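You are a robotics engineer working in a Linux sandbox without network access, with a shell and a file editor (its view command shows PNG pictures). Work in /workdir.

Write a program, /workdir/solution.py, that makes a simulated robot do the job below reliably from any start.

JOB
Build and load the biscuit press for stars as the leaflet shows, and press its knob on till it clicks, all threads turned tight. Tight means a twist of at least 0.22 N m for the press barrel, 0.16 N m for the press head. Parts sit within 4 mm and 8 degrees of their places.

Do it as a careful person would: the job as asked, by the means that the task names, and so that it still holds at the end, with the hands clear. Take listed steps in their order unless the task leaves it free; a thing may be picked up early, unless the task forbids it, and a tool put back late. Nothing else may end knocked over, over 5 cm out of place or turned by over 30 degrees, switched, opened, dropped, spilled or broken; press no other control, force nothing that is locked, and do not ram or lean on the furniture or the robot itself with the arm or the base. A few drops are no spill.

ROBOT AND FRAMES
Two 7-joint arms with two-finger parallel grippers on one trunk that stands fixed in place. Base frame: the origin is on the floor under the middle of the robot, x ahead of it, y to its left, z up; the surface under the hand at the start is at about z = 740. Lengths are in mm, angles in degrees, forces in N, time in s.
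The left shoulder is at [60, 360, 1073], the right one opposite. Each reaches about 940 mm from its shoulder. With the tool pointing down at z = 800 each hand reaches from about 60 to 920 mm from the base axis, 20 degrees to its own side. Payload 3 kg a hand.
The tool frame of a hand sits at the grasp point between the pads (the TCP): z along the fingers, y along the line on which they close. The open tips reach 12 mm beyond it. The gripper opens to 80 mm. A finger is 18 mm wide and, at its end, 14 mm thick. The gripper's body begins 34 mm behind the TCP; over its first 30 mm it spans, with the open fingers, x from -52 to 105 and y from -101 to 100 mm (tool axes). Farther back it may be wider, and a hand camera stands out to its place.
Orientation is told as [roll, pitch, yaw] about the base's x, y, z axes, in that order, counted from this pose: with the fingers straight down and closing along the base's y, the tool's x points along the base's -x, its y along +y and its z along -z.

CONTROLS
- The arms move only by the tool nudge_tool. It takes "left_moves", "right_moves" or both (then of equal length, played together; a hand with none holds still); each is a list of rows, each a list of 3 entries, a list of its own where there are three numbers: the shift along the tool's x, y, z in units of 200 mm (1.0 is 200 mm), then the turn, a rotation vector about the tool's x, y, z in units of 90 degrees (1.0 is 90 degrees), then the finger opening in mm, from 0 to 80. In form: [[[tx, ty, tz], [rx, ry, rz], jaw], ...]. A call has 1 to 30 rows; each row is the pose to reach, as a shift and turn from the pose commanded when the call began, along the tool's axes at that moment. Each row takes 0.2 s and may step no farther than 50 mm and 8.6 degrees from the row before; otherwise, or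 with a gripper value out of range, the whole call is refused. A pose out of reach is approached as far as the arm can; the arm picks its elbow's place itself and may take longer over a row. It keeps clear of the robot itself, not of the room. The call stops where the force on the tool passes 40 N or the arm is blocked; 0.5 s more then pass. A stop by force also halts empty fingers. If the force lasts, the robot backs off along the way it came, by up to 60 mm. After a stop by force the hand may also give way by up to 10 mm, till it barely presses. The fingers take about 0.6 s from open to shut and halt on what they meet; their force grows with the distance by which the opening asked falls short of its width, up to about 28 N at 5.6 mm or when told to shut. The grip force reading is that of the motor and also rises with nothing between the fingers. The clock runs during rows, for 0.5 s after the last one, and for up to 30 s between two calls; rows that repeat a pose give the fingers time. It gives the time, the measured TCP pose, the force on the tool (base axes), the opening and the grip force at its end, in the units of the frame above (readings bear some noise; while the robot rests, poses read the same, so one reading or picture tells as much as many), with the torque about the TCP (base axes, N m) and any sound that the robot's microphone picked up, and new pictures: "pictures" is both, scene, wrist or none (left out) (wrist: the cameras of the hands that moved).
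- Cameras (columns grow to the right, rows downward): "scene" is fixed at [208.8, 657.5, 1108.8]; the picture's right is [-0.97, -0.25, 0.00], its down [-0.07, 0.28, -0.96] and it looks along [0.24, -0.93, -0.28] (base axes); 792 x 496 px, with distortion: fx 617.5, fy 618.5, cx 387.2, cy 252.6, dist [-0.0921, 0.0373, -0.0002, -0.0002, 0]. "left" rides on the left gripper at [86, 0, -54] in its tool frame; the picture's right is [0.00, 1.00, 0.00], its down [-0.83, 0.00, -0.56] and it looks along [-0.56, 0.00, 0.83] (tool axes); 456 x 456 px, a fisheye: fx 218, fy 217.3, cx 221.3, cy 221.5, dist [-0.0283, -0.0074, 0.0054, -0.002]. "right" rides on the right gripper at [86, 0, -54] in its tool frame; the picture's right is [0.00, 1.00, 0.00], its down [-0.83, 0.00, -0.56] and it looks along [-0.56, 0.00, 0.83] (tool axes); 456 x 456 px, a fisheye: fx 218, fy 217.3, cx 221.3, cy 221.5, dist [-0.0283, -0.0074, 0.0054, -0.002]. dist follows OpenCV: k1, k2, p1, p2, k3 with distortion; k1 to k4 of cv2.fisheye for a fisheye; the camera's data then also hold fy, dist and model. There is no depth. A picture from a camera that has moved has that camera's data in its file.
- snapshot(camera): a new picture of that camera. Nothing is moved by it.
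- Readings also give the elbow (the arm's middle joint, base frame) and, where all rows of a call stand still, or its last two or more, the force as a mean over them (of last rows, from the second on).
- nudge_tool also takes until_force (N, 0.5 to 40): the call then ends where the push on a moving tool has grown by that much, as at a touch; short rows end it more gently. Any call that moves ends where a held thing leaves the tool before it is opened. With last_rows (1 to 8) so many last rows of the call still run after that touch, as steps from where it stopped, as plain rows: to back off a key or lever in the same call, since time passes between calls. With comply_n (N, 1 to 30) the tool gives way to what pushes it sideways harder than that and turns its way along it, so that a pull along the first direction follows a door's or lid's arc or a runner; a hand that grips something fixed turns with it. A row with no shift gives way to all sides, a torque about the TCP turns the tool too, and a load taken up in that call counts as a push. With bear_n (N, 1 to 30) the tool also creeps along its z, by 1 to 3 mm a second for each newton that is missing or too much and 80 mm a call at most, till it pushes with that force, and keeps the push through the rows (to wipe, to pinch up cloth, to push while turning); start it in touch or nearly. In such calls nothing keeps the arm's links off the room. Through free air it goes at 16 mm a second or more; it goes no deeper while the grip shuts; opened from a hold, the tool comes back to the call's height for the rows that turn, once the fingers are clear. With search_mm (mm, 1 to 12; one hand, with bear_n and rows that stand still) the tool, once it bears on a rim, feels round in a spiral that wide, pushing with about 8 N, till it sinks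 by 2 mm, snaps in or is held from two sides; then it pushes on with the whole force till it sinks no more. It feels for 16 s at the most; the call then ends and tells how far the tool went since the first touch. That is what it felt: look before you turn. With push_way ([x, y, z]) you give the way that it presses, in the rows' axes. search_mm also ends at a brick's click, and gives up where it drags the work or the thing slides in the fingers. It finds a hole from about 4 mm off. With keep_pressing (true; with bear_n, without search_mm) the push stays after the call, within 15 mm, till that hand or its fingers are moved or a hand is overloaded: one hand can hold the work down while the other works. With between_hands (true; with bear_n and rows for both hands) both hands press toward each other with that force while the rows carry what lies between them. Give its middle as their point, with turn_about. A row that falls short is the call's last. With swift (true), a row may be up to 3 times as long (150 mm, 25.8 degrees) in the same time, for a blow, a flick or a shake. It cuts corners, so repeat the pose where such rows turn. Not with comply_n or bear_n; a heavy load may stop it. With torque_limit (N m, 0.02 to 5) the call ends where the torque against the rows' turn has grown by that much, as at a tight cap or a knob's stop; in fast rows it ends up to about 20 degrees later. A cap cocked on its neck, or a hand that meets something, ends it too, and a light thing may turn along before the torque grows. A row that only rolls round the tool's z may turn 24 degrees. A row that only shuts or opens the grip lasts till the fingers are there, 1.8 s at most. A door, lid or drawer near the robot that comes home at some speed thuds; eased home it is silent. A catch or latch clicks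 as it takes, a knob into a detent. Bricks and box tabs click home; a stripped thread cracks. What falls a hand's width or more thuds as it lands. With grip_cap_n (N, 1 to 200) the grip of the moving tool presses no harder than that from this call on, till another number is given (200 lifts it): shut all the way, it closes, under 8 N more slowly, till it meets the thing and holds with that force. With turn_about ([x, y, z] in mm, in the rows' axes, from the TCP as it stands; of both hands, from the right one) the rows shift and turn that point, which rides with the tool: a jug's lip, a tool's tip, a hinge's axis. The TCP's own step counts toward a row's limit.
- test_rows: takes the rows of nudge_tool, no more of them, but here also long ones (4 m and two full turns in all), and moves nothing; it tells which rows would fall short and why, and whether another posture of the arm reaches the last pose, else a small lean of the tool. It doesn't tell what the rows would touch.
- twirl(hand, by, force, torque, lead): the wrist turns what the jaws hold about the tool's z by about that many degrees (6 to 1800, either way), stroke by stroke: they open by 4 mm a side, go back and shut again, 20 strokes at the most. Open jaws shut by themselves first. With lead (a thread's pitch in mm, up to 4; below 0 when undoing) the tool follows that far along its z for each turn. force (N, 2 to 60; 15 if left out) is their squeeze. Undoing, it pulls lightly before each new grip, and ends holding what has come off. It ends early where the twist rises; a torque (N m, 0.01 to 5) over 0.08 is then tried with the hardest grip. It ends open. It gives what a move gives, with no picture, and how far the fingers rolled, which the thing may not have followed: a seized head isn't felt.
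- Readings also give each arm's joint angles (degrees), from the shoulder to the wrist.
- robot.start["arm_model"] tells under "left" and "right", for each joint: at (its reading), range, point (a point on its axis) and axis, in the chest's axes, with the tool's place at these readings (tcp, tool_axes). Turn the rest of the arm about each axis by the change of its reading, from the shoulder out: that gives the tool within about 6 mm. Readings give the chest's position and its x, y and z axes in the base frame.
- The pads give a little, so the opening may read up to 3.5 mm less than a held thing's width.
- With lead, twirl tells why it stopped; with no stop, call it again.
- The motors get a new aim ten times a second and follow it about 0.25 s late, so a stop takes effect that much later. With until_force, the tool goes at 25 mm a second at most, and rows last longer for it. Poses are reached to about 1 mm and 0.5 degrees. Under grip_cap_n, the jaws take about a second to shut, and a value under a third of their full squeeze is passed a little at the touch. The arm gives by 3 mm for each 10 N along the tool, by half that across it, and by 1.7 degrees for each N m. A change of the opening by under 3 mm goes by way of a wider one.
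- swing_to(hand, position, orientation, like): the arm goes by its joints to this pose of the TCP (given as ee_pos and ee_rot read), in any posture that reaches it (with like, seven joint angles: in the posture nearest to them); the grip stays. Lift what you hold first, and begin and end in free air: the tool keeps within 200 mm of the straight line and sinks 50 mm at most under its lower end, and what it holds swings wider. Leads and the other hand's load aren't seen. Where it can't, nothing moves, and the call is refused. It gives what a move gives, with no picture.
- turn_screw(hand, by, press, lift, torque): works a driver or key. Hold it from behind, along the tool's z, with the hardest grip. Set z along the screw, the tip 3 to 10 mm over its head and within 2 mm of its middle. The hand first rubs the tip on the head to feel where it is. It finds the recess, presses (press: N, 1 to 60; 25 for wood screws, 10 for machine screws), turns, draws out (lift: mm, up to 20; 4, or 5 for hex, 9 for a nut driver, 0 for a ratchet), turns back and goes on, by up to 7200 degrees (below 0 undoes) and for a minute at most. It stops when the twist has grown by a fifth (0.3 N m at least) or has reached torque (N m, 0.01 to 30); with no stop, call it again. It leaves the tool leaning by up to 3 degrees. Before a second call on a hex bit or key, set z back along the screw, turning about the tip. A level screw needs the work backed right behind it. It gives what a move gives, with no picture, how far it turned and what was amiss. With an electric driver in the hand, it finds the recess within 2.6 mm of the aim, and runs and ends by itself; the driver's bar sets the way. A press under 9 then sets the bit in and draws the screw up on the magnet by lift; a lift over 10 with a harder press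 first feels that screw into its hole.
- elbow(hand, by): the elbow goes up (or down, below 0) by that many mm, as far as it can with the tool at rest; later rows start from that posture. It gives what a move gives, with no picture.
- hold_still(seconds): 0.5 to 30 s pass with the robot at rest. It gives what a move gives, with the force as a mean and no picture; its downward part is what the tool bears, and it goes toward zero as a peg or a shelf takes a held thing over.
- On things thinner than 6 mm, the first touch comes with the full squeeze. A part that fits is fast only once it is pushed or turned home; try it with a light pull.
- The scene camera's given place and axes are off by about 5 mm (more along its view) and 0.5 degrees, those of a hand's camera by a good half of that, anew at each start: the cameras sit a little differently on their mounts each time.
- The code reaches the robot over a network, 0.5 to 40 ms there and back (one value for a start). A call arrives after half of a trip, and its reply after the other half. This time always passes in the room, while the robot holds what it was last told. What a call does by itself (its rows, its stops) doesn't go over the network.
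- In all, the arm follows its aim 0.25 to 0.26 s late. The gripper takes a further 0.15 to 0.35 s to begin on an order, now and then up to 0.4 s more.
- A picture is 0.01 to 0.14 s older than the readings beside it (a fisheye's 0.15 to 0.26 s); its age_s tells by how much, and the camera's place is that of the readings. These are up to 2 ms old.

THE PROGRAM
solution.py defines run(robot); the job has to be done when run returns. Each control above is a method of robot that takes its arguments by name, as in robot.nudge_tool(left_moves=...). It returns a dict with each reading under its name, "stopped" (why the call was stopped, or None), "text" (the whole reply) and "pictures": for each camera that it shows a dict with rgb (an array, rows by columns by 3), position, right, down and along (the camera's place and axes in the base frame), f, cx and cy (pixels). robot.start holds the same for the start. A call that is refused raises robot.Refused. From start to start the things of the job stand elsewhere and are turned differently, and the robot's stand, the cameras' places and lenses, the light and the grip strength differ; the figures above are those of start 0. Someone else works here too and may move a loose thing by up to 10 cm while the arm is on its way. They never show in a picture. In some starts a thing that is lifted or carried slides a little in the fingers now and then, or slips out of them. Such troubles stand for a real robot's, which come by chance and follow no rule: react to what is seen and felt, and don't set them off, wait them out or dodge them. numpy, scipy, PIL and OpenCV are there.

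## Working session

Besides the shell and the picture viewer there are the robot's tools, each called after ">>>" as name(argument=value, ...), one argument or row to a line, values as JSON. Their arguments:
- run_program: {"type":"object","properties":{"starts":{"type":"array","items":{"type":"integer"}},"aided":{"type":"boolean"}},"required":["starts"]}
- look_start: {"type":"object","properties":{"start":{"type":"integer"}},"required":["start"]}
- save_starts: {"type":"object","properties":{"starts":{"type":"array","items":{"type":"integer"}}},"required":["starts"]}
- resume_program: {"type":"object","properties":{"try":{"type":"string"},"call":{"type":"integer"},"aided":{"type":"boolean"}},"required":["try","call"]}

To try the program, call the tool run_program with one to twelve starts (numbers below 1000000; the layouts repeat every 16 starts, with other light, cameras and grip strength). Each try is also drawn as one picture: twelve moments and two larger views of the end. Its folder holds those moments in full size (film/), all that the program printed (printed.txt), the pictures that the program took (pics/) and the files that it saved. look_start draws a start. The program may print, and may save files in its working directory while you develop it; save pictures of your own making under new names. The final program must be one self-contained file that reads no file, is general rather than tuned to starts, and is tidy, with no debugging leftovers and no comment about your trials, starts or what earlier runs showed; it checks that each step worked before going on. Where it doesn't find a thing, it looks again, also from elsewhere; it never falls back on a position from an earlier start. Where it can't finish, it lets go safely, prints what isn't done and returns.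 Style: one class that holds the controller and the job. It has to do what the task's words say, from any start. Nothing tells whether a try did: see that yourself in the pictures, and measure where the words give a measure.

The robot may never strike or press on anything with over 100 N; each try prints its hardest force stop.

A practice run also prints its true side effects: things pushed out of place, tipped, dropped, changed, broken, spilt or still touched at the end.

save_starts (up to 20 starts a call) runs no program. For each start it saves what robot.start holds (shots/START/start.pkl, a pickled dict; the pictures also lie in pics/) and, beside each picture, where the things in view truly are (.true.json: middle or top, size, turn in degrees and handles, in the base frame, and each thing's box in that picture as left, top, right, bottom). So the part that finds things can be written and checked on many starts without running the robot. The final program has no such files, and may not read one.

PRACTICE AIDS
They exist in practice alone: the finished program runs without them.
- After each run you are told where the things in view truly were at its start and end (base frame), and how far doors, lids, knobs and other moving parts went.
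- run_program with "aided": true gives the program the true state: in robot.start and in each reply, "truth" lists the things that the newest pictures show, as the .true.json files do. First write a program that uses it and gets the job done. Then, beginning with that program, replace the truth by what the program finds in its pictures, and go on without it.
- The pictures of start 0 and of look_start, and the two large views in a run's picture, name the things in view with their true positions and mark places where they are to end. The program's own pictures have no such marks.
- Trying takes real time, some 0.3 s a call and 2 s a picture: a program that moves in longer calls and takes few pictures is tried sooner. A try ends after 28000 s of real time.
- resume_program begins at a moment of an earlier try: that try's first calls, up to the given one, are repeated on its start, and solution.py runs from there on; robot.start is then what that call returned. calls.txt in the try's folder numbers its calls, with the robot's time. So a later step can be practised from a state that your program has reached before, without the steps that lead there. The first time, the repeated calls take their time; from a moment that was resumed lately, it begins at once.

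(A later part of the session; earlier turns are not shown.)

>>> run_program(
  starts=[300,301,302,303,304,305,306,307,308,309,310,311],
)

```text
start 300: the program ran to its end; ended at 976 s after 533 calls; force stops 0; side effects: none; picture: runs/042_start300/film.png
truly, at the start (base frame, mm): nose ring middle [620.0, -4.0, 752.0], turned 46.0 degrees; star disc middle [440.0, 263.0, 761.0], turned 90.0 degrees; chilled green dough middle [637.0, 448.0, 760.0], turned -177.0 degrees; chilled pink dough middle [669.0, 162.0, 760.0], turned -136.0 degrees; press piston middle [429.0, -175.0, 798.0], turned 105.0 degrees; press barrel middle [491.0, -98.0, 805.0], turned -179.0 degrees; press head middle [462.0, 23.0, 753.0], turned -55.0 degrees; press knob middle [545.0, 169.0, 755.0], turned 78.0 degrees; parts board middle [509.0, -183.0, 745.0], turned -91.0 degrees; bar disc middle [620.0, 263.0, 761.0], turned 90.0 degrees; cross disc middle [530.0, 263.0, 761.0], turned 90.0 degrees; disc board middle [530.0, 305.0, 749.0], turned -90.0 degrees; press leaflet middle [819.0, 55.0, 873.0], turned -89.0 degrees
truly, at the end (base frame, mm): nose ring middle [621.0, -2.0, 752.0], turned 114.0 degrees; chilled green dough middle [621.0, -3.0, 774.0], turned -15.0 degrees; chilled pink dough middle [621.0, 0.0, 814.0], turned -139.0 degrees; press piston middle [621.0, -2.0, 882.0], turned 102.0 degrees; press barrel middle [621.0, -2.0, 809.0], turned -117.0 degrees; press head middle [621.0, -2.0, 865.0], turned -27.0 degrees; press knob middle [621.0, -2.0, 934.0], turned 18.0 degrees; parts board middle [509.0, -183.0, 745.0], turned -91.0 degrees; disc board middle [530.0, 305.0, 749.0], turned -90.0 degrees; cross disc middle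 [530.0, 263.0, 761.0], turned 90.0 degrees

start 301: the program ran to its end; ended at 913 s after 493 calls; force stops 0; side effects: none; picture: runs/042_start301/film.png
truly, at the start (base frame, mm): nose ring middle [552.0, -5.0, 752.0], turned -52.0 degrees; star disc middle [400.0, 158.0, 761.0], turned 94.0 degrees; chilled green dough middle [360.0, 239.0, 770.0], turned 112.0 degrees; chilled pink dough middle [608.0, 235.0, 770.0], turned 165.0 degrees; press piston middle [495.0, -180.0, 798.0], turned -59.0 degrees; press barrel middle [391.0, -225.0, 805.0], turned 62.0 degrees; press head middle [460.0, -342.0, 763.0], turned -81.0 degrees; press knob middle [312.0, -243.0, 755.0], turned -27.0 degrees; bar disc middle [579.0, 169.0, 761.0], turned 94.0 degrees; cross disc middle [489.0, 163.0, 761.0], turned 94.0 degrees; disc board middle [487.0, 205.0, 749.0], turned -86.0 degrees; press leaflet middle [773.0, -17.0, 873.0], turned -86.0 degrees; parts board middle [480.0, -285.0, 745.0], turned -90.0 degrees
truly, at the end (base frame, mm): nose ring middle [547.0, -2.0, 752.0], turned 20.0 degrees; chilled green dough middle [546.0, -2.0, 774.0], turned 95.0 degrees; chilled pink dough middle [547.0, -1.0, 814.0], turned 95.0 degrees; press piston middle [547.0, -2.0, 882.0], turned -38.0 degrees; press barrel middle [547.0, -2.0, 809.0], turned 148.0 degrees; press head middle [547.0, -2.0, 865.0], turned -88.0 degrees; press knob middle [547.0, -2.0, 934.0], turned 4.0 degrees; parts board middle [480.0, -285.0, 745.0], turned -90.0 degrees; folded blue t-shirt middle [642.0, 721.0, 771.0], turned -89.0 degrees; folded navy t-shirt middle [645.0, 725.0, 750.0], turned -91.0 degrees

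start 302: the program ran to its end; ended at 1007 s after 556 calls; force stops 0; side effects: none; picture: runs/042_start302/film.png
truly, at the start (base frame, mm): nose ring middle [349.0, -73.0, 752.0], turned 111.0 degrees; star disc middle [440.0, 163.0, 761.0], turned 90.0 degrees; chilled green dough middle [485.0, 55.0, 760.0], turned -115.0 degrees; chilled pink dough middle [406.0, 71.0, 760.0], turned -77.0 degrees; press piston middle [485.0, -58.0, 788.0], turned -67.0 degrees; press barrel middle [641.0, -49.0, 795.0], turned 32.0 degrees; press head middle [332.0, -293.0, 753.0], turned -70.0 degrees; press knob middle [698.0, -291.0, 755.0], turned -127.0 degrees; cross disc middle [530.0, 163.0, 761.0], turned 90.0 degrees; parts board middle [492.0, -275.0, 745.0], turned -97.0 degrees; bar disc middle [620.0, 163.0, 761.0], turned 90.0 degrees; disc board middle [530.0, 205.0, 749.0], turned -90.0 degrees; press leaflet middle [817.0, -7.0, 873.0], turned -91.0 degrees
truly, at the end (base frame, mm): nose ring middle [352.0, -73.0, 752.0], turned 170.0 degrees; chilled green dough middle [351.0, -73.0, 774.0], turned -96.0 degrees; chilled pink dough middle [352.0, -73.0, 814.0], turned -48.0 degrees; press piston middle [351.0, -74.0, 882.0], turned -66.0 degrees; press barrel middle [352.0, -73.0, 809.0], turned 95.0 degrees; press head middle [352.0, -73.0, 865.0], turned -23.0 degrees; press knob middle [351.0, -74.0, 934.0], turned -106.0 degrees; parts board middle [492.0, -275.0, 745.0], turned -97.0 degrees

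start 303: the program ran to its end; ended at 936 s after 502 calls; force stops 0; side effects: none; picture: runs/042_start303/film.png
truly, at the start (base frame, mm): nose ring middle [425.0, -95.0, 752.0], turned 83.0 degrees; star disc middle [440.0, 113.0, 761.0], turned 90.0 degrees; chilled green dough middle [674.0, 15.0, 760.0], turned -115.0 degrees; chilled pink dough middle [361.0, 131.0, 760.0], turned -34.0 degrees; press piston middle [354.0, -226.0, 788.0], turned 131.0 degrees; press barrel middle [589.0, -477.0, 795.0], turned 60.0 degrees; press head middle [550.0, -360.0, 763.0], turned 97.0 degrees; press knob middle [642.0, -100.0, 755.0], turned 142.0 degrees; press leaflet middle [819.0, -45.0, 873.0], turned -90.0 degrees; bar disc middle [620.0, 113.0, 761.0], turned 90.0 degrees; cross disc middle [530.0, 113.0, 761.0], turned 90.0 degrees; parts board middle [527.0, -336.0, 745.0], turned -93.0 degrees; disc board middle [530.0, 155.0, 749.0], turned -90.0 degrees
truly, at the end (base frame, mm): nose ring middle [422.0, -97.0, 752.0], turned 153.0 degrees; chilled green dough middle [422.0, -96.0, 774.0], turned -51.0 degrees; chilled pink dough middle [420.0, -96.0, 814.0], turned -84.0 degrees; press piston middle [421.0, -96.0, 882.0], turned 142.0 degrees; press barrel middle [422.0, -97.0, 809.0], turned 174.0 degrees; press head middle [422.0, -97.0, 865.0], turned 123.0 degrees; press knob middle [421.0, -96.0, 934.0], turned 163.0 degrees; parts board middle [527.0, -336.0, 745.0], turned -93.0 degrees
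Trying again: the green dough slipped out of the fingers

start 304: the program ran to its end; ended at 252 s after 133 calls; force stops 0; side effects: none; picture: runs/042_start304/film.png
truly, at the start (base frame, mm): nose ring middle [560.0, -15.0, 752.0], turned -135.0 degrees; star disc middle [389.0, 113.0, 761.0], turned 89.0 degrees; chilled green dough middle [353.0, -66.0, 760.0], turned -157.0 degrees; chilled pink dough middle [566.0, -98.0, 760.0], turned 84.0 degrees; press piston middle [427.0, -403.0, 798.0], turned -54.0 degrees; press barrel middle [628.0, -392.0, 795.0], turned -143.0 degrees; press head middle [441.0, -196.0, 753.0], turned -172.0 degrees; press knob middle [601.0, -174.0, 755.0], turned -96.0 degrees; cross disc middle [479.0, 112.0, 761.0], turned 89.0 degrees; parts board middle [480.0, -335.0, 745.0], turned -90.0 degrees; disc board middle [480.0, 154.0, 749.0], turned -91.0 degrees; bar disc middle [569.0, 111.0, 761.0], turned 89.0 degrees
truly, at the end (base frame, mm): nose ring middle [560.0, -15.0, 752.0], turned -135.0 degrees; star disc middle [389.0, 113.0, 761.0], turned 89.0 degrees; chilled green dough middle [353.0, -66.0, 760.0], turned -157.0 degrees; chilled pink dough middle [566.0, -98.0, 760.0], turned 84.0 degrees; press piston middle [427.0, -403.0, 798.0], turned -54.0 degrees; press barrel middle [628.0, -392.0, 795.0], turned -143.0 degrees; press head middle [441.0, -196.0, 753.0], turned -172.0 degrees; press knob middle [632.0, -117.0, 755.0], turned -110.0 degrees; parts board middle [480.0, -335.0, 745.0], turned -90.0 degrees; press leaflet middle [775.0, -92.0, 873.0], turned -91.0 degrees
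Giving up: the pink dough is nowhere to be seen
Not done: look the table over, put the star disc on, put the barrel on, screw the barrel tight, put the green dough on, put the pink dough on, put the piston on, put the head on, screw the head tight, put the knob on

start 305: the program ran to its end; ended at 956 s after 527 calls; force stops 0; side effects: none; picture: runs/042_start305/film.png
truly, at the start (base frame, mm): nose ring middle [551.0, 18.0, 752.0], turned 78.0 degrees; star disc middle [446.0, 246.0, 761.0], turned 103.0 degrees; chilled green dough middle [476.0, 133.0, 760.0], turned 160.0 degrees; chilled pink dough middle [430.0, 427.0, 760.0], turned 9.0 degrees; press piston middle [353.0, 19.0, 788.0], turned 32.0 degrees; press barrel middle [606.0, -142.0, 805.0], turned -17.0 degrees; press head middle [488.0, -316.0, 759.0], turned -143.0 degrees; press knob middle [657.0, -46.0, 755.0], turned 45.0 degrees; parts board middle [530.0, -185.0, 745.0], turned -90.0 degrees; cross disc middle [534.0, 266.0, 761.0], turned 103.0 degrees; bar disc middle [622.0, 285.0, 761.0], turned 103.0 degrees; disc board middle [525.0, 307.0, 749.0], turned -77.0 degrees; press leaflet middle [829.0, 64.0, 873.0], turned -81.0 degrees
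truly, at the end (base frame, mm): nose ring middle [551.0, 20.0, 752.0], turned 147.0 degrees; chilled green dough middle [551.0, 21.0, 774.0], turned 119.0 degrees; chilled pink dough middle [552.0, 20.0, 814.0], turned 110.0 degrees; press piston middle [551.0, 20.0, 882.0], turned 23.0 degrees; press barrel middle [551.0, 20.0, 809.0], turned 65.0 degrees; press head middle [551.0, 20.0, 865.0], turned -140.0 degrees; press knob middle [551.0, 20.0, 934.0], turned -5.0 degrees; parts board middle [530.0, -185.0, 745.0], turned -90.0 degrees; disc board middle [525.0, 307.0, 749.0], turned -77.0 degrees; cross disc middle [534.0, 266.0, 761.0], turned 103.0 degrees; bar disc middle [622.0, 285.0, 761.0], turned 103.0 degrees

start 306: the program ran to its end; ended at 1141 s after 630 calls; force stops 0; side effects: none; picture: runs/042_start306/film.png
truly, at the start (base frame, mm): nose ring middle [717.0, -196.0, 752.0], turned -93.0 degrees; star disc middle [584.0, 57.0, 761.0], turned 90.0 degrees; chilled green dough middle [623.0, 240.0, 760.0], turned -178.0 degrees; chilled pink dough middle [792.0, -84.0, 760.0], turned 124.0 degrees; press piston middle [624.0, -273.0, 798.0], turned 116.0 degrees; press barrel middle [884.0, -426.0, 765.0], turned 84.0 degrees; press head middle [537.0, -143.0, 753.0], turned -41.0 degrees; press knob middle [633.0, -146.0, 755.0], turned 15.0 degrees; cross disc middle [674.0, 56.0, 761.0], turned 90.0 degrees; disc board middle [675.0, 98.0, 749.0], turned -90.0 degrees; bar disc middle [764.0, 55.0, 761.0], turned 90.0 degrees; parts board middle [688.0, -363.0, 745.0], turned -94.0 degrees
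truly, at the end (base frame, mm): nose ring middle [598.0, -62.0, 752.0], turned 170.0 degrees; chilled green dough middle [599.0, -62.0, 774.0], turned 62.0 degrees; chilled pink dough middle [598.0, -61.0, 814.0], turned 171.0 degrees; press piston middle [597.0, -62.0, 882.0], turned 134.0 degrees; press barrel middle [598.0, -62.0, 809.0], turned -72.0 degrees; press head middle [598.0, -62.0, 865.0], turned 61.0 degrees; press knob middle [597.0, -62.0, 934.0], turned 64.0 degrees; parts board middle [688.0, -363.0, 745.0], turned -94.0 degrees
Trying again: the body slipped out of the fingers
Trying again: the press had fallen over

start 307: the program ran to its end; ended at 338 s after 193 calls; force stops 0; side effects: none; picture: runs/042_start307/film.png
truly, at the start (base frame, mm): nose ring middle [578.0, -29.0, 752.0], turned -163.0 degrees; star disc middle [391.0, 208.0, 761.0], turned 89.0 degrees; chilled green dough middle [536.0, 94.0, 760.0], turned 37.0 degrees; chilled pink dough middle [564.0, 390.0, 760.0], turned 98.0 degrees; press piston middle [417.0, -109.0, 788.0], turned 29.0 degrees; press barrel middle [598.0, -275.0, 805.0], turned 11.0 degrees; press head middle [449.0, -222.0, 763.0], turned 142.0 degrees; press knob middle [587.0, -76.0, 761.0], turned -167.0 degrees; parts board middle [488.0, -238.0, 745.0], turned -87.0 degrees; cross disc middle [481.0, 206.0, 761.0], turned 89.0 degrees; bar disc middle [571.0, 204.0, 761.0], turned 89.0 degrees; disc board middle [481.0, 248.0, 749.0], turned -91.0 degrees; press leaflet middle [767.0, 112.0, 873.0], turned -83.0 degrees
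truly, at the end (base frame, mm): nose ring middle [460.0, 0.0, 752.0], turned -154.0 degrees; star disc middle [461.0, -1.0, 751.0], turned 159.0 degrees; chilled green dough middle [536.0, 94.0, 760.0], turned 37.0 degrees; chilled pink dough middle [564.0, 390.0, 760.0], turned 98.0 degrees; press piston middle [417.0, -109.0, 788.0], turned 29.0 degrees; press barrel middle [460.0, 0.0, 815.0], turned 41.0 degrees; press head middle [449.0, -222.0, 763.0], turned 142.0 degrees; press knob middle [600.0, -102.0, 757.0], turned -174.0 degrees; parts board middle [488.0, -238.0, 745.0], turned -87.0 degrees; disc board middle [481.0, 248.0, 749.0], turned -91.0 degrees; cross disc middle [481.0, 206.0, 761.0], turned 89.0 degrees; folded blue t-shirt middle [642.0, 771.0, 771.0], turned -89.0 degrees
Giving up: the ring is nowhere to be seen
Not done: put the barrel on, screw the barrel tight, put the green dough on, put the pink dough on, put the piston on, put the head on, screw the head tight, put the knob on

start 308: the program ran to its end; ended at 1013 s after 562 calls; force stops 0; side effects: none; picture: runs/042_start308/film.png
truly, at the start (base frame, mm): nose ring middle [700.0, 30.0, 752.0], turned -46.0 degrees; star disc middle [490.0, 163.0, 761.0], turned 90.0 degrees; chilled green dough middle [466.0, 72.0, 760.0], turned 13.0 degrees; chilled pink dough middle [499.0, 284.0, 770.0], turned -116.0 degrees; press piston middle [572.0, -113.0, 788.0], turned 48.0 degrees; press barrel middle [436.0, -87.0, 765.0], turned 12.0 degrees; press head middle [542.0, -386.0, 763.0], turned 55.0 degrees; press knob middle [678.0, -129.0, 755.0], turned 37.0 degrees; cross disc middle [580.0, 163.0, 761.0], turned 90.0 degrees; disc board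 middle [580.0, 205.0, 749.0], turned -90.0 degrees; parts board middle [564.0, -280.0, 745.0], turned -90.0 degrees; bar disc middle [670.0, 163.0, 761.0], turned 90.0 degrees
truly, at the end (base frame, mm): nose ring middle [698.0, 28.0, 752.0], turned 38.0 degrees; chilled green dough middle [697.0, 29.0, 774.0], turned -38.0 degrees; chilled pink dough middle [698.0, 27.0, 814.0], turned 172.0 degrees; press piston middle [698.0, 28.0, 882.0], turned 46.0 degrees; press barrel middle [698.0, 28.0, 809.0], turned 94.0 degrees; press head middle [698.0, 28.0, 865.0], turned -177.0 degrees; press knob middle [698.0, 28.0, 934.0], turned 17.0 degrees; parts board middle [564.0, -280.0, 745.0], turned -90.0 degrees

start 309: the program ran to its end; ended at 1138 s after 605 calls; force stops 5, the hardest at 54 N; side effects: press ring on the floor; press star on the floor; press green on the floor; press pink on the floor; press barrel on the floor; press piston on the floor; picture: runs/042_start309/film.png
truly, at the start (base frame, mm): nose ring middle [628.0, 6.0, 752.0], turned 22.0 degrees; star disc middle [490.0, 263.0, 761.0], turned 90.0 degrees; chilled green dough middle [697.0, 127.0, 760.0], turned -55.0 degrees; chilled pink dough middle [493.0, 423.0, 760.0], turned -14.0 degrees; press piston middle [720.0, -63.0, 788.0], turned -122.0 degrees; press barrel middle [581.0, -123.0, 805.0], turned -85.0 degrees; press head middle [624.0, -304.0, 761.0], turned 173.0 degrees; press knob middle [515.0, 31.0, 755.0], turned -174.0 degrees; cross disc middle [580.0, 263.0, 761.0], turned 90.0 degrees; bar disc middle [670.0, 263.0, 761.0], turned 90.0 degrees; disc board middle [580.0, 305.0, 749.0], turned -90.0 degrees; parts board middle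 [580.0, -185.0, 745.0], turned -90.0 degrees; press leaflet middle [871.0, 82.0, 873.0], turned -91.0 degrees
truly, at the end (base frame, mm): nose ring middle [-6.0, -401.0, 29.0], turned -80.0 degrees; chilled green dough middle [15.0, -397.0, 27.0], turned 100.0 degrees; chilled pink dough middle [55.0, -390.0, 27.0], turned 101.0 degrees; press piston middle [123.0, -378.0, 27.0], turned 99.0 degrees; press barrel middle [50.0, -391.0, 29.0], turned 99.0 degrees; press head middle [105.0, -381.0, 28.0], turned -79.0 degrees; press knob middle [174.0, -369.0, 25.0], turned 102.0 degrees; parts board middle [635.0, -339.0, 745.0], turned -73.0 degrees; disc board middle [580.0, 305.0, 749.0], turned -90.0 degrees; cross disc middle [580.0, 263.0, 761.0], turned 90.0 degrees
Trying again: the right arm was stopped in row 6 (right hand): the force on the tool passed its limit at 40 N (the readings are from after the stop); the commanded pose is now the measured one
Trying again: the right arm was stopped in row 5 (right hand): the force on the tool passed its limit at 42 N (the readings are from after the stop); the commanded pose is now the measured one
Trying again: the right arm was stopped in row 7 (right hand): the force on the tool passed its limit at 45 N (the readings are from after the stop); the commanded pose is now the measured one
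Trying again: the right arm was stopped in row 12 (right hand): the force on the tool passed its limit at 42 N (the readings are from after the stop); the commanded pose is now the measured one
Trying again: the right arm was stopped in row 9 (right hand): the force on the tool passed its limit at 54 N (the readings are from after the stop); the commanded pose is now the measured one
Trying again: the knob slipped out of the fingers
Giving up: the body is nowhere to be seen
Not done: put the knob on

start 310: the program ran to its end; ended at 1015 s after 549 calls; force stops 0; side effects: none; picture: runs/042_start310/film.png
truly, at the start (base frame, mm): nose ring middle [465.0, 79.0, 752.0], turned -71.0 degrees; star disc middle [445.0, 256.0, 761.0], turned 93.0 degrees; chilled green dough middle [397.0, 329.0, 770.0], turned -16.0 degrees; chilled pink dough middle [642.0, 110.0, 760.0], turned -53.0 degrees; press piston middle [627.0, -285.0, 798.0], turned 3.0 degrees; press barrel middle [459.0, -9.0, 795.0], turned 99.0 degrees; press head middle [585.0, -157.0, 763.0], turned -42.0 degrees; press knob middle [666.0, -220.0, 755.0], turned 159.0 degrees; bar disc middle [625.0, 266.0, 761.0], turned 93.0 degrees; cross disc middle [535.0, 261.0, 761.0], turned 93.0 degrees; disc board middle [533.0, 303.0, 749.0], turned -87.0 degrees; parts board middle [530.0, -185.0, 745.0], turned -90.0 degrees; press leaflet middle [825.0, 122.0, 873.0], turned -94.0 degrees
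truly, at the end (base frame, mm): nose ring middle [464.0, 81.0, 752.0], turned -11.0 degrees; chilled green dough middle [463.0, 82.0, 774.0], turned -46.0 degrees; chilled pink dough middle [464.0, 80.0, 814.0], turned -62.0 degrees; press piston middle [463.0, 81.0, 882.0], turned 42.0 degrees; press barrel middle [464.0, 81.0, 809.0], turned 164.0 degrees; press head middle [464.0, 81.0, 865.0], turned -71.0 degrees; press knob middle [463.0, 81.0, 934.0], turned -150.0 degrees; parts board middle [530.0, -185.0, 745.0], turned -90.0 degrees; disc board middle [533.0, 303.0, 749.0], turned -87.0 degrees; cross disc middle [535.0, 261.0, 761.0], turned 93.0 degrees
Trying again: the head is no longer where it was

start 311: the program ran to its end; ended at 1029 s after 594 calls; force stops 0; side effects: none; picture: runs/042_start311/film.png
truly, at the start (base frame, mm): nose ring middle [590.0, -121.0, 752.0], turned -134.0 degrees; star disc middle [453.0, 60.0, 761.0], turned 90.0 degrees; chilled green dough middle [588.0, -15.0, 760.0], turned -137.0 degrees; chilled pink dough middle [396.0, -89.0, 760.0], turned 141.0 degrees; press piston middle [467.0, -479.0, 798.0], turned -116.0 degrees; press barrel middle [415.0, -230.0, 795.0], turned 51.0 degrees; press head middle [523.0, -316.0, 763.0], turned -65.0 degrees; press knob middle [615.0, -516.0, 756.0], turned -21.0 degrees; cross disc middle [543.0, 60.0, 761.0], turned 90.0 degrees; parts board middle [526.0, -378.0, 745.0], turned -96.0 degrees; disc board middle [543.0, 102.0, 749.0], turned -90.0 degrees; bar disc middle [633.0, 60.0, 761.0], turned 90.0 degrees; press leaflet middle [830.0, -183.0, 873.0], turned -99.0 degrees
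truly, at the end (base frame, mm): nose ring middle [592.0, -125.0, 752.0], turned -81.0 degrees; star disc middle [593.0, -126.0, 751.0], turned 72.0 degrees; chilled green dough middle [592.0, -126.0, 774.0], turned -171.0 degrees; chilled pink dough middle [591.0, -125.0, 814.0], turned 112.0 degrees; press piston middle [592.0, -125.0, 882.0], turned -73.0 degrees; press barrel middle [592.0, -125.0, 809.0], turned 99.0 degrees; press head middle [592.0, -125.0, 865.0], turned -100.0 degrees; press knob middle [592.0, -125.0, 934.0], turned 118.0 degrees; parts board middle [526.0, -378.0, 745.0], turned -96.0 degrees; press leaflet middle [830.0, -183.0, 873.0], turned -99.0 degrees; folded blue t-shirt middle [692.0, 621.0, 771.0], turned -89.0 degrees; folded navy t-shirt middle [695.0, 625.0, 750.0], turned -91.0 degrees
Trying again: the barrel slipped out of the fingers
```

```bash
cp /workdir/solution.py /workdir/dev/final_042.py
```

```text
(no output)
```

```bash
cd /workdir/runs; ls 042_start304 042_start304/pics | head -30; ls 042_start309/film; tail -5 042_start309/calls.txt
```

```text
042_start304:
calls.txt
film
film.png
pics
printed.txt
solution.py

042_start304/pics:
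000_left.json
000_left.png
000_right.json
000_right.png
000_scene.json
000_scene.png
003_left.json
003_left.png
006_left.json
006_left.png
008_left.json
008_left.png
011_left.json
011_left.png
016_right.json
016_right.png
018_right.json
018_right.png
021_right.json
021_right.png
024_right.json
00_0s.png
01_54s.png
02_85s.png
03_136s.png
04_191s.png
05_268s.png
06_375s.png
07_533s.png
08_735s.png
09_861s.png
10_1024s.png
11_1138s.png
601 1129.4 s nudge_tool
602 1130.1 s nudge_tool
603 1134.1 s nudge_tool
604 1135.7 s nudge_tool
605 1138.0 s nudge_tool
```

View /workdir/runs/042_start309/film.png

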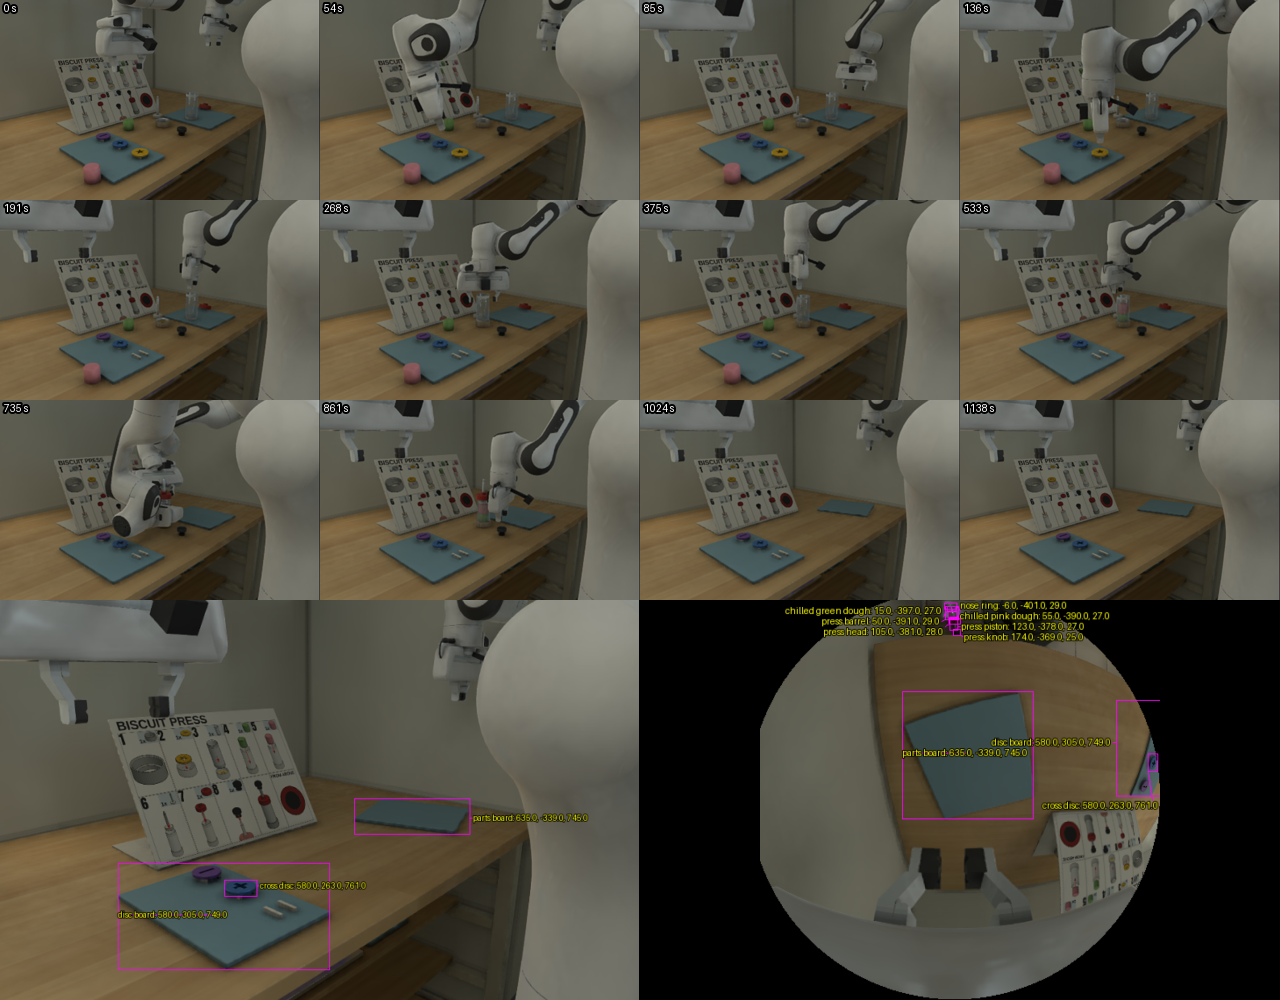

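```bash
cd /workdir; ls; ls dev src dev/src 2>/dev/null; wc -l solution.py; ls runs | tail -20
```

```text
__pycache__
dev
pics
runs
shots
solution.py
src
start0
tmp
dev:
aid.py
base.py
c1.py
c2.py
cam.py
cat.py
cls.py
col.py
d1.py
d2.py
d3.py
d4.py
d5.py
data.py
e1.py
e2.py
e3.py
e4.py
e5.py
e6.py
e7.py
ed.py
final_042.py
fk.py
g1.py
h1.py
h2.py
h3.py
kin.py
lay.py
m1.py
mem.py
mk.sh
mv.py
off.py
p1.py
r1.py
s1.py
s2.py
s3.py
t1.py
t10.py
t11.py
t12.py
t13.py
t14.py
t2.py
t3.py
t4.py
t5.py
t6.py
t7.py
t8.py
t9.py
v.py

src:
00_head.py
05_init.py
10_geo.py
20_vis.py
22_find.py
30_arm.py
40_look.py
50_grip.py
60_screw.py
70_job.py
90_run.py
1598 solution.py
038_start187
038_start188
039_start188
040_start192
040_start195
040_start199
040_start203
041_start205
042_start300
042_start301
042_start302
042_start303
042_start304
042_start305
042_start306
042_start307
042_start308
042_start309
042_start310
042_start311
```

```bash
cd /workdir; cat src/00_head.py src/05_init.py src/70_job.py src/90_run.py
```

```text
"""Build and load the biscuit press for stars, as its leaflet shows.

Lengths are in mm, angles in degrees, forces in N and twists in N m. Every
part is a stack of round pieces, found by matching its outline in the pictures
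of the hand cameras. A solid is (centre, frame, size, rounding), with size
(radius, half length) for a cylinder and three half edges for a box.
"""
from functools import partial
from itertools import product
from operator import attrgetter
from types import SimpleNamespace as Record

import cv2
import numpy as np
from scipy import ndimage
from scipy.spatial.transform import Rotation

UP = np.array([0.0, 0.0, 1.0])
TOOL_DOWN = np.diag([-1.0, 1.0, -1.0])
HANDS = {'left': 1, 'right': -1}
TABLE, BOARD, DISC_RACK = 740.0, 750.0, 758.0
OPEN, SHUT, FINGERTIP = 80.0, 0.0, 12.0
CAMERA, MOUNT_PLAY = np.array([86.0, 0.0, -54.0]), np.array([3, 3, 3, 0.4, 0.4, 0.4])
# The views from which a camera's seat on its mount is learnt: where a part is in tool axes, swivel and tilt
MOUNT_VIEWS = [((0, -40, 130), 0, 25), ((10, 30, 100), -80, 20), ((20, 0, 70), 0, 0), ((40, -30, 110), 80, -20),
               ((10, 0, 100), 160, 20)]
PARKED = {'left': np.array([400.0, 520.0, 1060.0]), 'right': np.array([560.0, -390.0, 1040.0])}

# log(red / green) and log(green / blue), counted from those of the table's wood
HUES = {'wood': (0, 0), 'teal': (-.42, -.42), 'green': (-.47, .14), 'pink': (.21, -.42), 'red': (.8, -.22),
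        'rose': (.5, -.29), 'yellow': (.03, .7), 'blue': (-.64, -.76), 'purple': (.1, -.92),
        'pale': (-.19, -.32)}

# pieces: (radius, bottom, top, rounding); rims: (radius, height, the end it is seen from);
# tilts: how the part can come to rest; grips: (height over the foot, depth beyond the TCP), the best first;
# slant: the best angle between the fingers and the part's axis
DISC = dict(pieces=[(24.5, 0, 6, 2)], rims=[], tilts=[0, 55], grips=[(4.5, 10.5)], slant=0)
DOUGH = dict(pieces=[(20.5, 0, 40, 3.6)], rims=[], tilts=[0, 90], grips=[(31, 5)], slant=0)
SHAPES = {
    'star disc': Record(hues=['yellow'], **DISC),
    'cross disc': Record(hues=['blue'], **DISC),
    'bar disc': Record(hues=['purple'], **DISC),
    'green dough': Record(hues=['green'], **DOUGH),
    'pink dough': Record(hues=['pink'], **DOUGH),
    'head': Record(hues=['red', 'rose'], pieces=[(29, 0, 18, 1), (11, 18, 26, 1)],
                   rims=[(6.7, 26, 1), (9.3, 11.6, -1)], tilts=[0, 90, 156, 180],
                   grips=[(13.3, 4.4), (9, 4)], slant=45),
    'knob': Record(hues=['dark'], pieces=[(12, 0, 16, .5), (18, 16, 26, 1.5), (13, 24, 30, 3)], rims=[],
                   tilts=[0, 70, 125, 180], grips=[(21, 4), (21, 8)], slant=0),
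    'barrel': Record(hues=['pale'], pieces=[(25, 0, 110, .5)], rims=[],
                     tilts=[0, 90], grips=[(97, 2), (75, 5), (45, 5), (13, 2)], slant=0),
    'piston': Record(hues=['pale'], pieces=[(21, 0, 12, .5), (6, 12, 85, .5), (4, 85, 97, .5)], rims=[(21, 12, 1)],
                     tilts=[0, 100], grips=[(74, 2), (55, 7), (6, 4)], slant=0),
    'ring': Record(hues=['pale'], pieces=[(29, 0, 24, .5)], rims=[(29, 24, 1)],
                   tilts=[0], grips=[(17, 3)], slant=0),
    'body': Record(hues=['pale', 'green', 'pink', 'yellow'], pieces=[(29, 0, 24, .5), (25, 24, 124, .5)],
                   rims=[(29, 24, 1), (25, 124, 1)], tilts=[0, 90], grips=[(111, 2), (85, 5), (13, 4)], slant=0),
}

# The leaflet's order. Heights of a part's foot over the press's: where it is above all that it could meet,
# below which it has surely entered, where it comes to rest, and where it ends when screwed or pressed home.
SEATS = {
    'star disc': Record(inner=True, mouth=24, entered=21, rest=8, home=8),
    'barrel': Record(inner=False, mouth=24, entered=22, rest=20, home=14),
    'green dough': Record(inner=True, mouth=124, entered=112, rest=14, home=14),
    'pink dough': Record(inner=True, mouth=124, entered=112, rest=54, home=54),
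    'piston': Record(inner=True, mouth=124, entered=100, rest=94, home=94),
    'head': Record(inner=False, mouth=191, entered=121, rest=118, home=112),
    'knob': Record(inner=False, mouth=191, entered=186, rest=179, home=179),
}
# How a fallen part can be caught in the press's mouth: a height on the part, where on the press that is, and its tilts
CATCHES = {'barrel': (0, 22, [8]), 'green dough': (20, 138, [15, 45, 90]), 'pink dough': (20, 138, [15, 45, 90]),
           'piston': (6, 113, [52])}
PITCH = 3.0
COST, MATCH = attrgetter('cost'), attrgetter('match')
NEARBY = np.array(list(product(np.arange(-6.0, 7, 2), repeat=3)))
MIDDLE, MEETING_PLACE = np.array([500.0, 0.0]), np.array([500.0, 0.0, 960.0])
TWISTS = {'barrel': 0.36, 'head': 0.30}
LEAFLET = Record(width=420, length=328, lean=36)
CELL = 4.0
GRID = np.stack(np.meshgrid(np.arange(240, 1300, CELL), np.arange(-900, 760, CELL), indexing='ij'), -1)


class BiscuitPress:
    """The controller of both arms, and the job."""

    def __init__(self, robot):
        self.robot, self.state = robot, robot.start
        self.jaws = dict.fromkeys(HANDS, OPEN)
        self.held = dict.fromkeys(HANDS)  # each hand's load, in tool axes
        self.mount = {hand: np.zeros(6) for hand in HANDS}
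        self.awkward = {hand: [] for hand in HANDS}  # poses that an arm failed to get to
        self.wood, self.last_view = {}, {}
        self.parts, self.lost = {}, {}
        self.doubted = []  # places where a last look failed to show a part
        self.base, self.added = 'ring', []  # the press's foot, and what has been put on it
        self.troubles, self.upset = 0, False
        self.table, self.boards, self.leaflet = None, [], []
        self.room = [self.box([-2000, -2000, 0], [2000, 2000, TABLE])]
        self.trunk = [self.box([-200, -300, 0], [115, 300, 1150])]
        self.body_points = self.surface_points(self.body_solids(), 12)


    # ------------------------------------------------------------ the job

    def find_press(self, hand):
        """Two views of the press. It is sought anew if it has been moved, and stood up if it has fallen."""
        for _ in range(3):
            if self.press_stands():
                top = max((self.parts[name] for name in self.together(self.base)), key=lambda part: part.centre[2])
                views = self.close_views(hand, top)
                if self.sight_press(views):
                    return views
            base, views = self.locate(self.base, hand)
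            self.note(self.steady(base))
            if not self.press_stands():
                self.rearrange(base, views)
                raise LookupError('the press had fallen over')
        raise LookupError('the press cannot be made out')

    def inspect(self, name, hand):
        """Look at the press. Returns whether a part sits in it; if not, the part counts as lost."""
        seat = SEATS[name]
        self.lost[name] = self.parts[name] = self.in_press(name, seat.rest)
        views = self.find_press(self.nearest_hand(self.parts[name].centre, hand))
        seated = self.shows_inside(name, views) if seat.inner else self.height_on_top(name, views) < seat.rest + 3
        if seated:
            del self.lost[name]
        if not seated or name.endswith(('disc', 'dough')):
            del self.parts[name]
        return seated

    def shows_inside(self, name, views):
        """Whether a part's colour fills the press when seen from above, and it isn't caught in the mouth."""
        seat, part = SEATS[name], self.in_press(name, SEATS[name].rest)
        above = self.look_at(views[0].hand, self.along(part, seat.mouth - seat.rest), (86, 0, 60))
        face = self.along(part, SHAPES[name].pieces[0][2]) + 16 * self.level(np.arange(0, 360, 15))
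        colour = self.evidence(above, SHAPES[name].hues + ['dark'] * (name == 'piston'))
        if name == 'piston':
            upright = self.slide(part, views, NEARBY / 3)[0]
            sunk = all(self.slide(way, views, NEARBY)[0] < upright + 0.14 for way in self.caught(name))
        else:
            _, seen = self.slide(part, views, np.outer(np.arange(0, seat.mouth - seat.rest + 8, 2), UP))
            sunk = seen.centre[2] < part.centre[2] + 8
        print('       inside %.2f' % self.sample(colour, self.project(above, face)).mean(), sunk)  # dev
        return sunk and self.sample(colour, self.project(above, face)).mean() > 0.55

    def height_on_top(self, name, views):
        """How high a part's foot is over the press's; infinite unless it is seen to sit there, straight."""
        seat = SEATS[name]
        fits = [self.fit([self.in_press(name, height)], views, 4, 6, reaches=(4, 3, 2, 2))[0]
                for height in (seat.rest, seat.home)]
        seen = max(fits, key=MATCH)
        *aside, height = seen.centre - self.in_press(name, 0).centre
        print('       on top', np.round(aside, 1), round(height - seat.home, 1), round(self.angle(seen.axis, UP)), round(seen.match, 2))  # dev
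        straight = seen.match > 0.25 and np.hypot(*aside) < 4 and self.angle(seen.axis, UP) < 8
        return height if straight and height > seat.home - 3 else np.inf

    def measure(self, name):
        """Look at the press and note how far a threaded part has gone down. Returns the height of its foot."""
        height = self.height_on_top(name, self.find_press('right'))
        if name in self.parts:
            self.parts[name] = self.in_press(name, np.clip(height, SEATS[name].home, SEATS[name].rest))
        return height

    def fetch(self, name):
        """Pick a part up so that it can go into the press, if need be after making room. Returns the hand."""
        shape = SHAPES[name]
        for _ in range(4):
            part, views = self.locate(name)
            part = self.note(self.steady(part))
            hold = self.plan_pick(part, lambda hand, load: self.plan_insert(hand, load).cost, views[0].hand)
            if hold.cost < np.inf:
                self.lift(hold, views)
                return hold.hand
            usual = self.gripped(name, *shape.grips[0], shape.slant)
            if min(self.plan_insert(hand, usual).cost for hand in HANDS) == np.inf:
                part, views = self.locate(self.base)
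            self.rearrange(part, views)
        raise LookupError(f'the {name} cannot be taken in a fit grip')

    def rearrange(self, part, views):
        """Stand a part up on a free place or, if no hand can get at it, take one of its neighbours away."""
        press = [name for name in self.together(self.base) if name != part.name or name == self.base]
        loose = [name for name in self.parts if name in SEATS and name not in press or press == [name]]
        spans = {name: np.linalg.norm(self.parts[name].centre - part.centre) for name in loose}
        for name in sorted((name for name in loose if spans[name] < 170), key=spans.get):
            mover, seeing = (part, views) if name == part.name else self.locate(name)
            rest = partial(self.plan_rest, away=None if mover is part else part)
            capsized = mover.axis[2] < -0.5 and not self.two_ended(name)
            hold = self.plan_pick(self.steady(mover), lambda hand, load: self.angle(load.axis, UP) if capsized else
                                  rest(hand, load).cost, seeing[0].hand)
            if hold.cost < np.inf:
                self.lift(hold, seeing)
                hand = self.hand_over(hold.hand) if capsized else hold.hand
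                return self.set_down(hand, rest(hand, self.held[hand]))
        raise LookupError(f'no hand can get at the {part.name}')

    def build_up(self, name):
        """Add a part, and before it whatever has slid out of the press if that has fallen over."""
        if not self.press_stands():
            self.find_press('right')
        while self.upset and len(self.added) > 2 and not self.inspect(self.added[-1], 'right'):
            self.added.pop()
        self.upset = False
        while name not in self.added:
            following = list(SEATS)[len(self.added)]
            self.add(following)
            self.added.append(following)

    def add(self, name):
        """Put a part into the press, unless it has dropped right in."""
        last_seen = self.lost.get(name) or self.parts.get(name)
        if self.troubles and last_seen and self.on_axis(last_seen, 40) and self.inspect(name, 'right'):
            return
        hand = self.fetch(name)
        self.insert(hand)
        if name == 'knob':
            self.press_home(hand)
        self.shift(hand, 0.7 * UP)
        self.release(hand)
        if not self.inspect(name, hand):
            raise LookupError(f'the {name} is not in its place')

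    def press_home(self, hand):
        """Push the knob down until it clicks."""
        for _ in range(16):
            if any(sound in str(self.state.get('heard')) for sound in ('snap', 'click')):
                return
            if self.reading(hand, 'contact_force')[2] > 28:
                break
            self.shift(hand, -1.5 * UP, 0.75)
        raise LookupError('the knob does not click')

    def screw_barrel(self):
        """Run the barrel down on the table, then tighten it in the air, where the left hand can get at the ring."""
        if self.troubles:
            self.measure('barrel')
        self.park('left')
        if self.base == 'ring':
            self.run_down(self.parts['barrel'])
            place = self.parts.pop('ring').centre
            self.parts['body'], self.base = self.standing('body', place, self.ground(place)), 'body'
            del self.parts['barrel']
        else:
            self.take_to_turn(self.parts['body'])
        station = self.workplace()
        self.held['right'] = self.turning_grip('body')
        del self.parts['body']
        self.shift('right', 30 * UP, 10)
        brace, (low, high) = self.plan_in_air(station.centre)
        self.travel('right', *self.carrying('right', brace.part, high))
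        self.check_load('right')
        self.settle('right', *self.carrying('right', brace.part, high))
        self.grasp(brace)
        self.tighten(brace.part, TWISTS['barrel'], low, high, 0, True)
        self.release('left')
        self.park('left')
        self.set_down('right', Record(cost=0, part=station, azimuth=self.azimuth(high)))
        self.note(station)
        if SEATS['barrel'].home + 3.5 < self.measure('barrel') < np.inf:
            raise LookupError('the barrel is not right down')

    def screw_head(self):
        """Hold the barrel with the left hand and turn the head tight with the right."""
        if self.troubles:
            self.measure('head')
        self.park('right')
        brace = self.plan_brace(self.parts['body'], 82, self.obstacles('left'))
        if brace.cost == np.inf:
            raise RuntimeError('the left hand cannot get at the press')
        self.grasp(brace)
        low, high = self.take_to_turn(self.parts['head'])
        self.bear(4)
        self.tighten(self.parts['head'], TWISTS['head'], low, high, 4, False)
        self.release('right')
        self.release('left')
        if self.measure('head') > SEATS['head'].home + 2.5:
            raise LookupError('the head is not right down')

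    def empty_hands(self):
        """Let go of what the hands grip, and set down what they carry."""
        for hand in HANDS:
            if not self.held[hand] and self.pose(hand)[0][2] < 1000:
                self.release(hand)
        for hand in HANDS:
            if self.held[hand]:
                self.park(self.other(hand))
                if self.awkward[hand]:
                    self.park(hand)
                self.set_down(hand)

    def withdraw(self):
        """Leave both hands empty and clear of the work."""
        self.empty_hands()
        for hand in HANDS:
            self.park(hand)

    def attempt(self, step):
        """Do a step; if it goes wrong, begin it again with empty hands. Returns whether it got done."""
        self.awkward = {hand: [] for hand in HANDS}
        for troubles in range(10):
            self.troubles = troubles
            try:
                if troubles:
                    self.empty_hands()
                step()
                return True
            except (LookupError, ValueError, cv2.error, self.robot.Refused) as trouble:
                print(f'Trying again: {trouble}')
            except RuntimeError as trouble:
                print(f'Giving up: {trouble}')
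                break
        return False

    def work(self):
        """Do the steps in the leaflet's order, and leave the hands empty and clear."""
        steps = [('look the table over', self.take_stock)]
        for name in SEATS:
            steps.append((f'put the {name} on', partial(self.build_up, name)))
            if name in TWISTS:
                steps.append((f'screw the {name} tight', self.screw_barrel if name == 'barrel' else self.screw_head))
        while steps and self.attempt(steps[0][1]):
            steps.pop(0)
        self.attempt(self.withdraw)
        if steps:
            print('Not done:', ', '.join(words for words, _ in steps))


def run(robot):
    BiscuitPress(robot).work()
```

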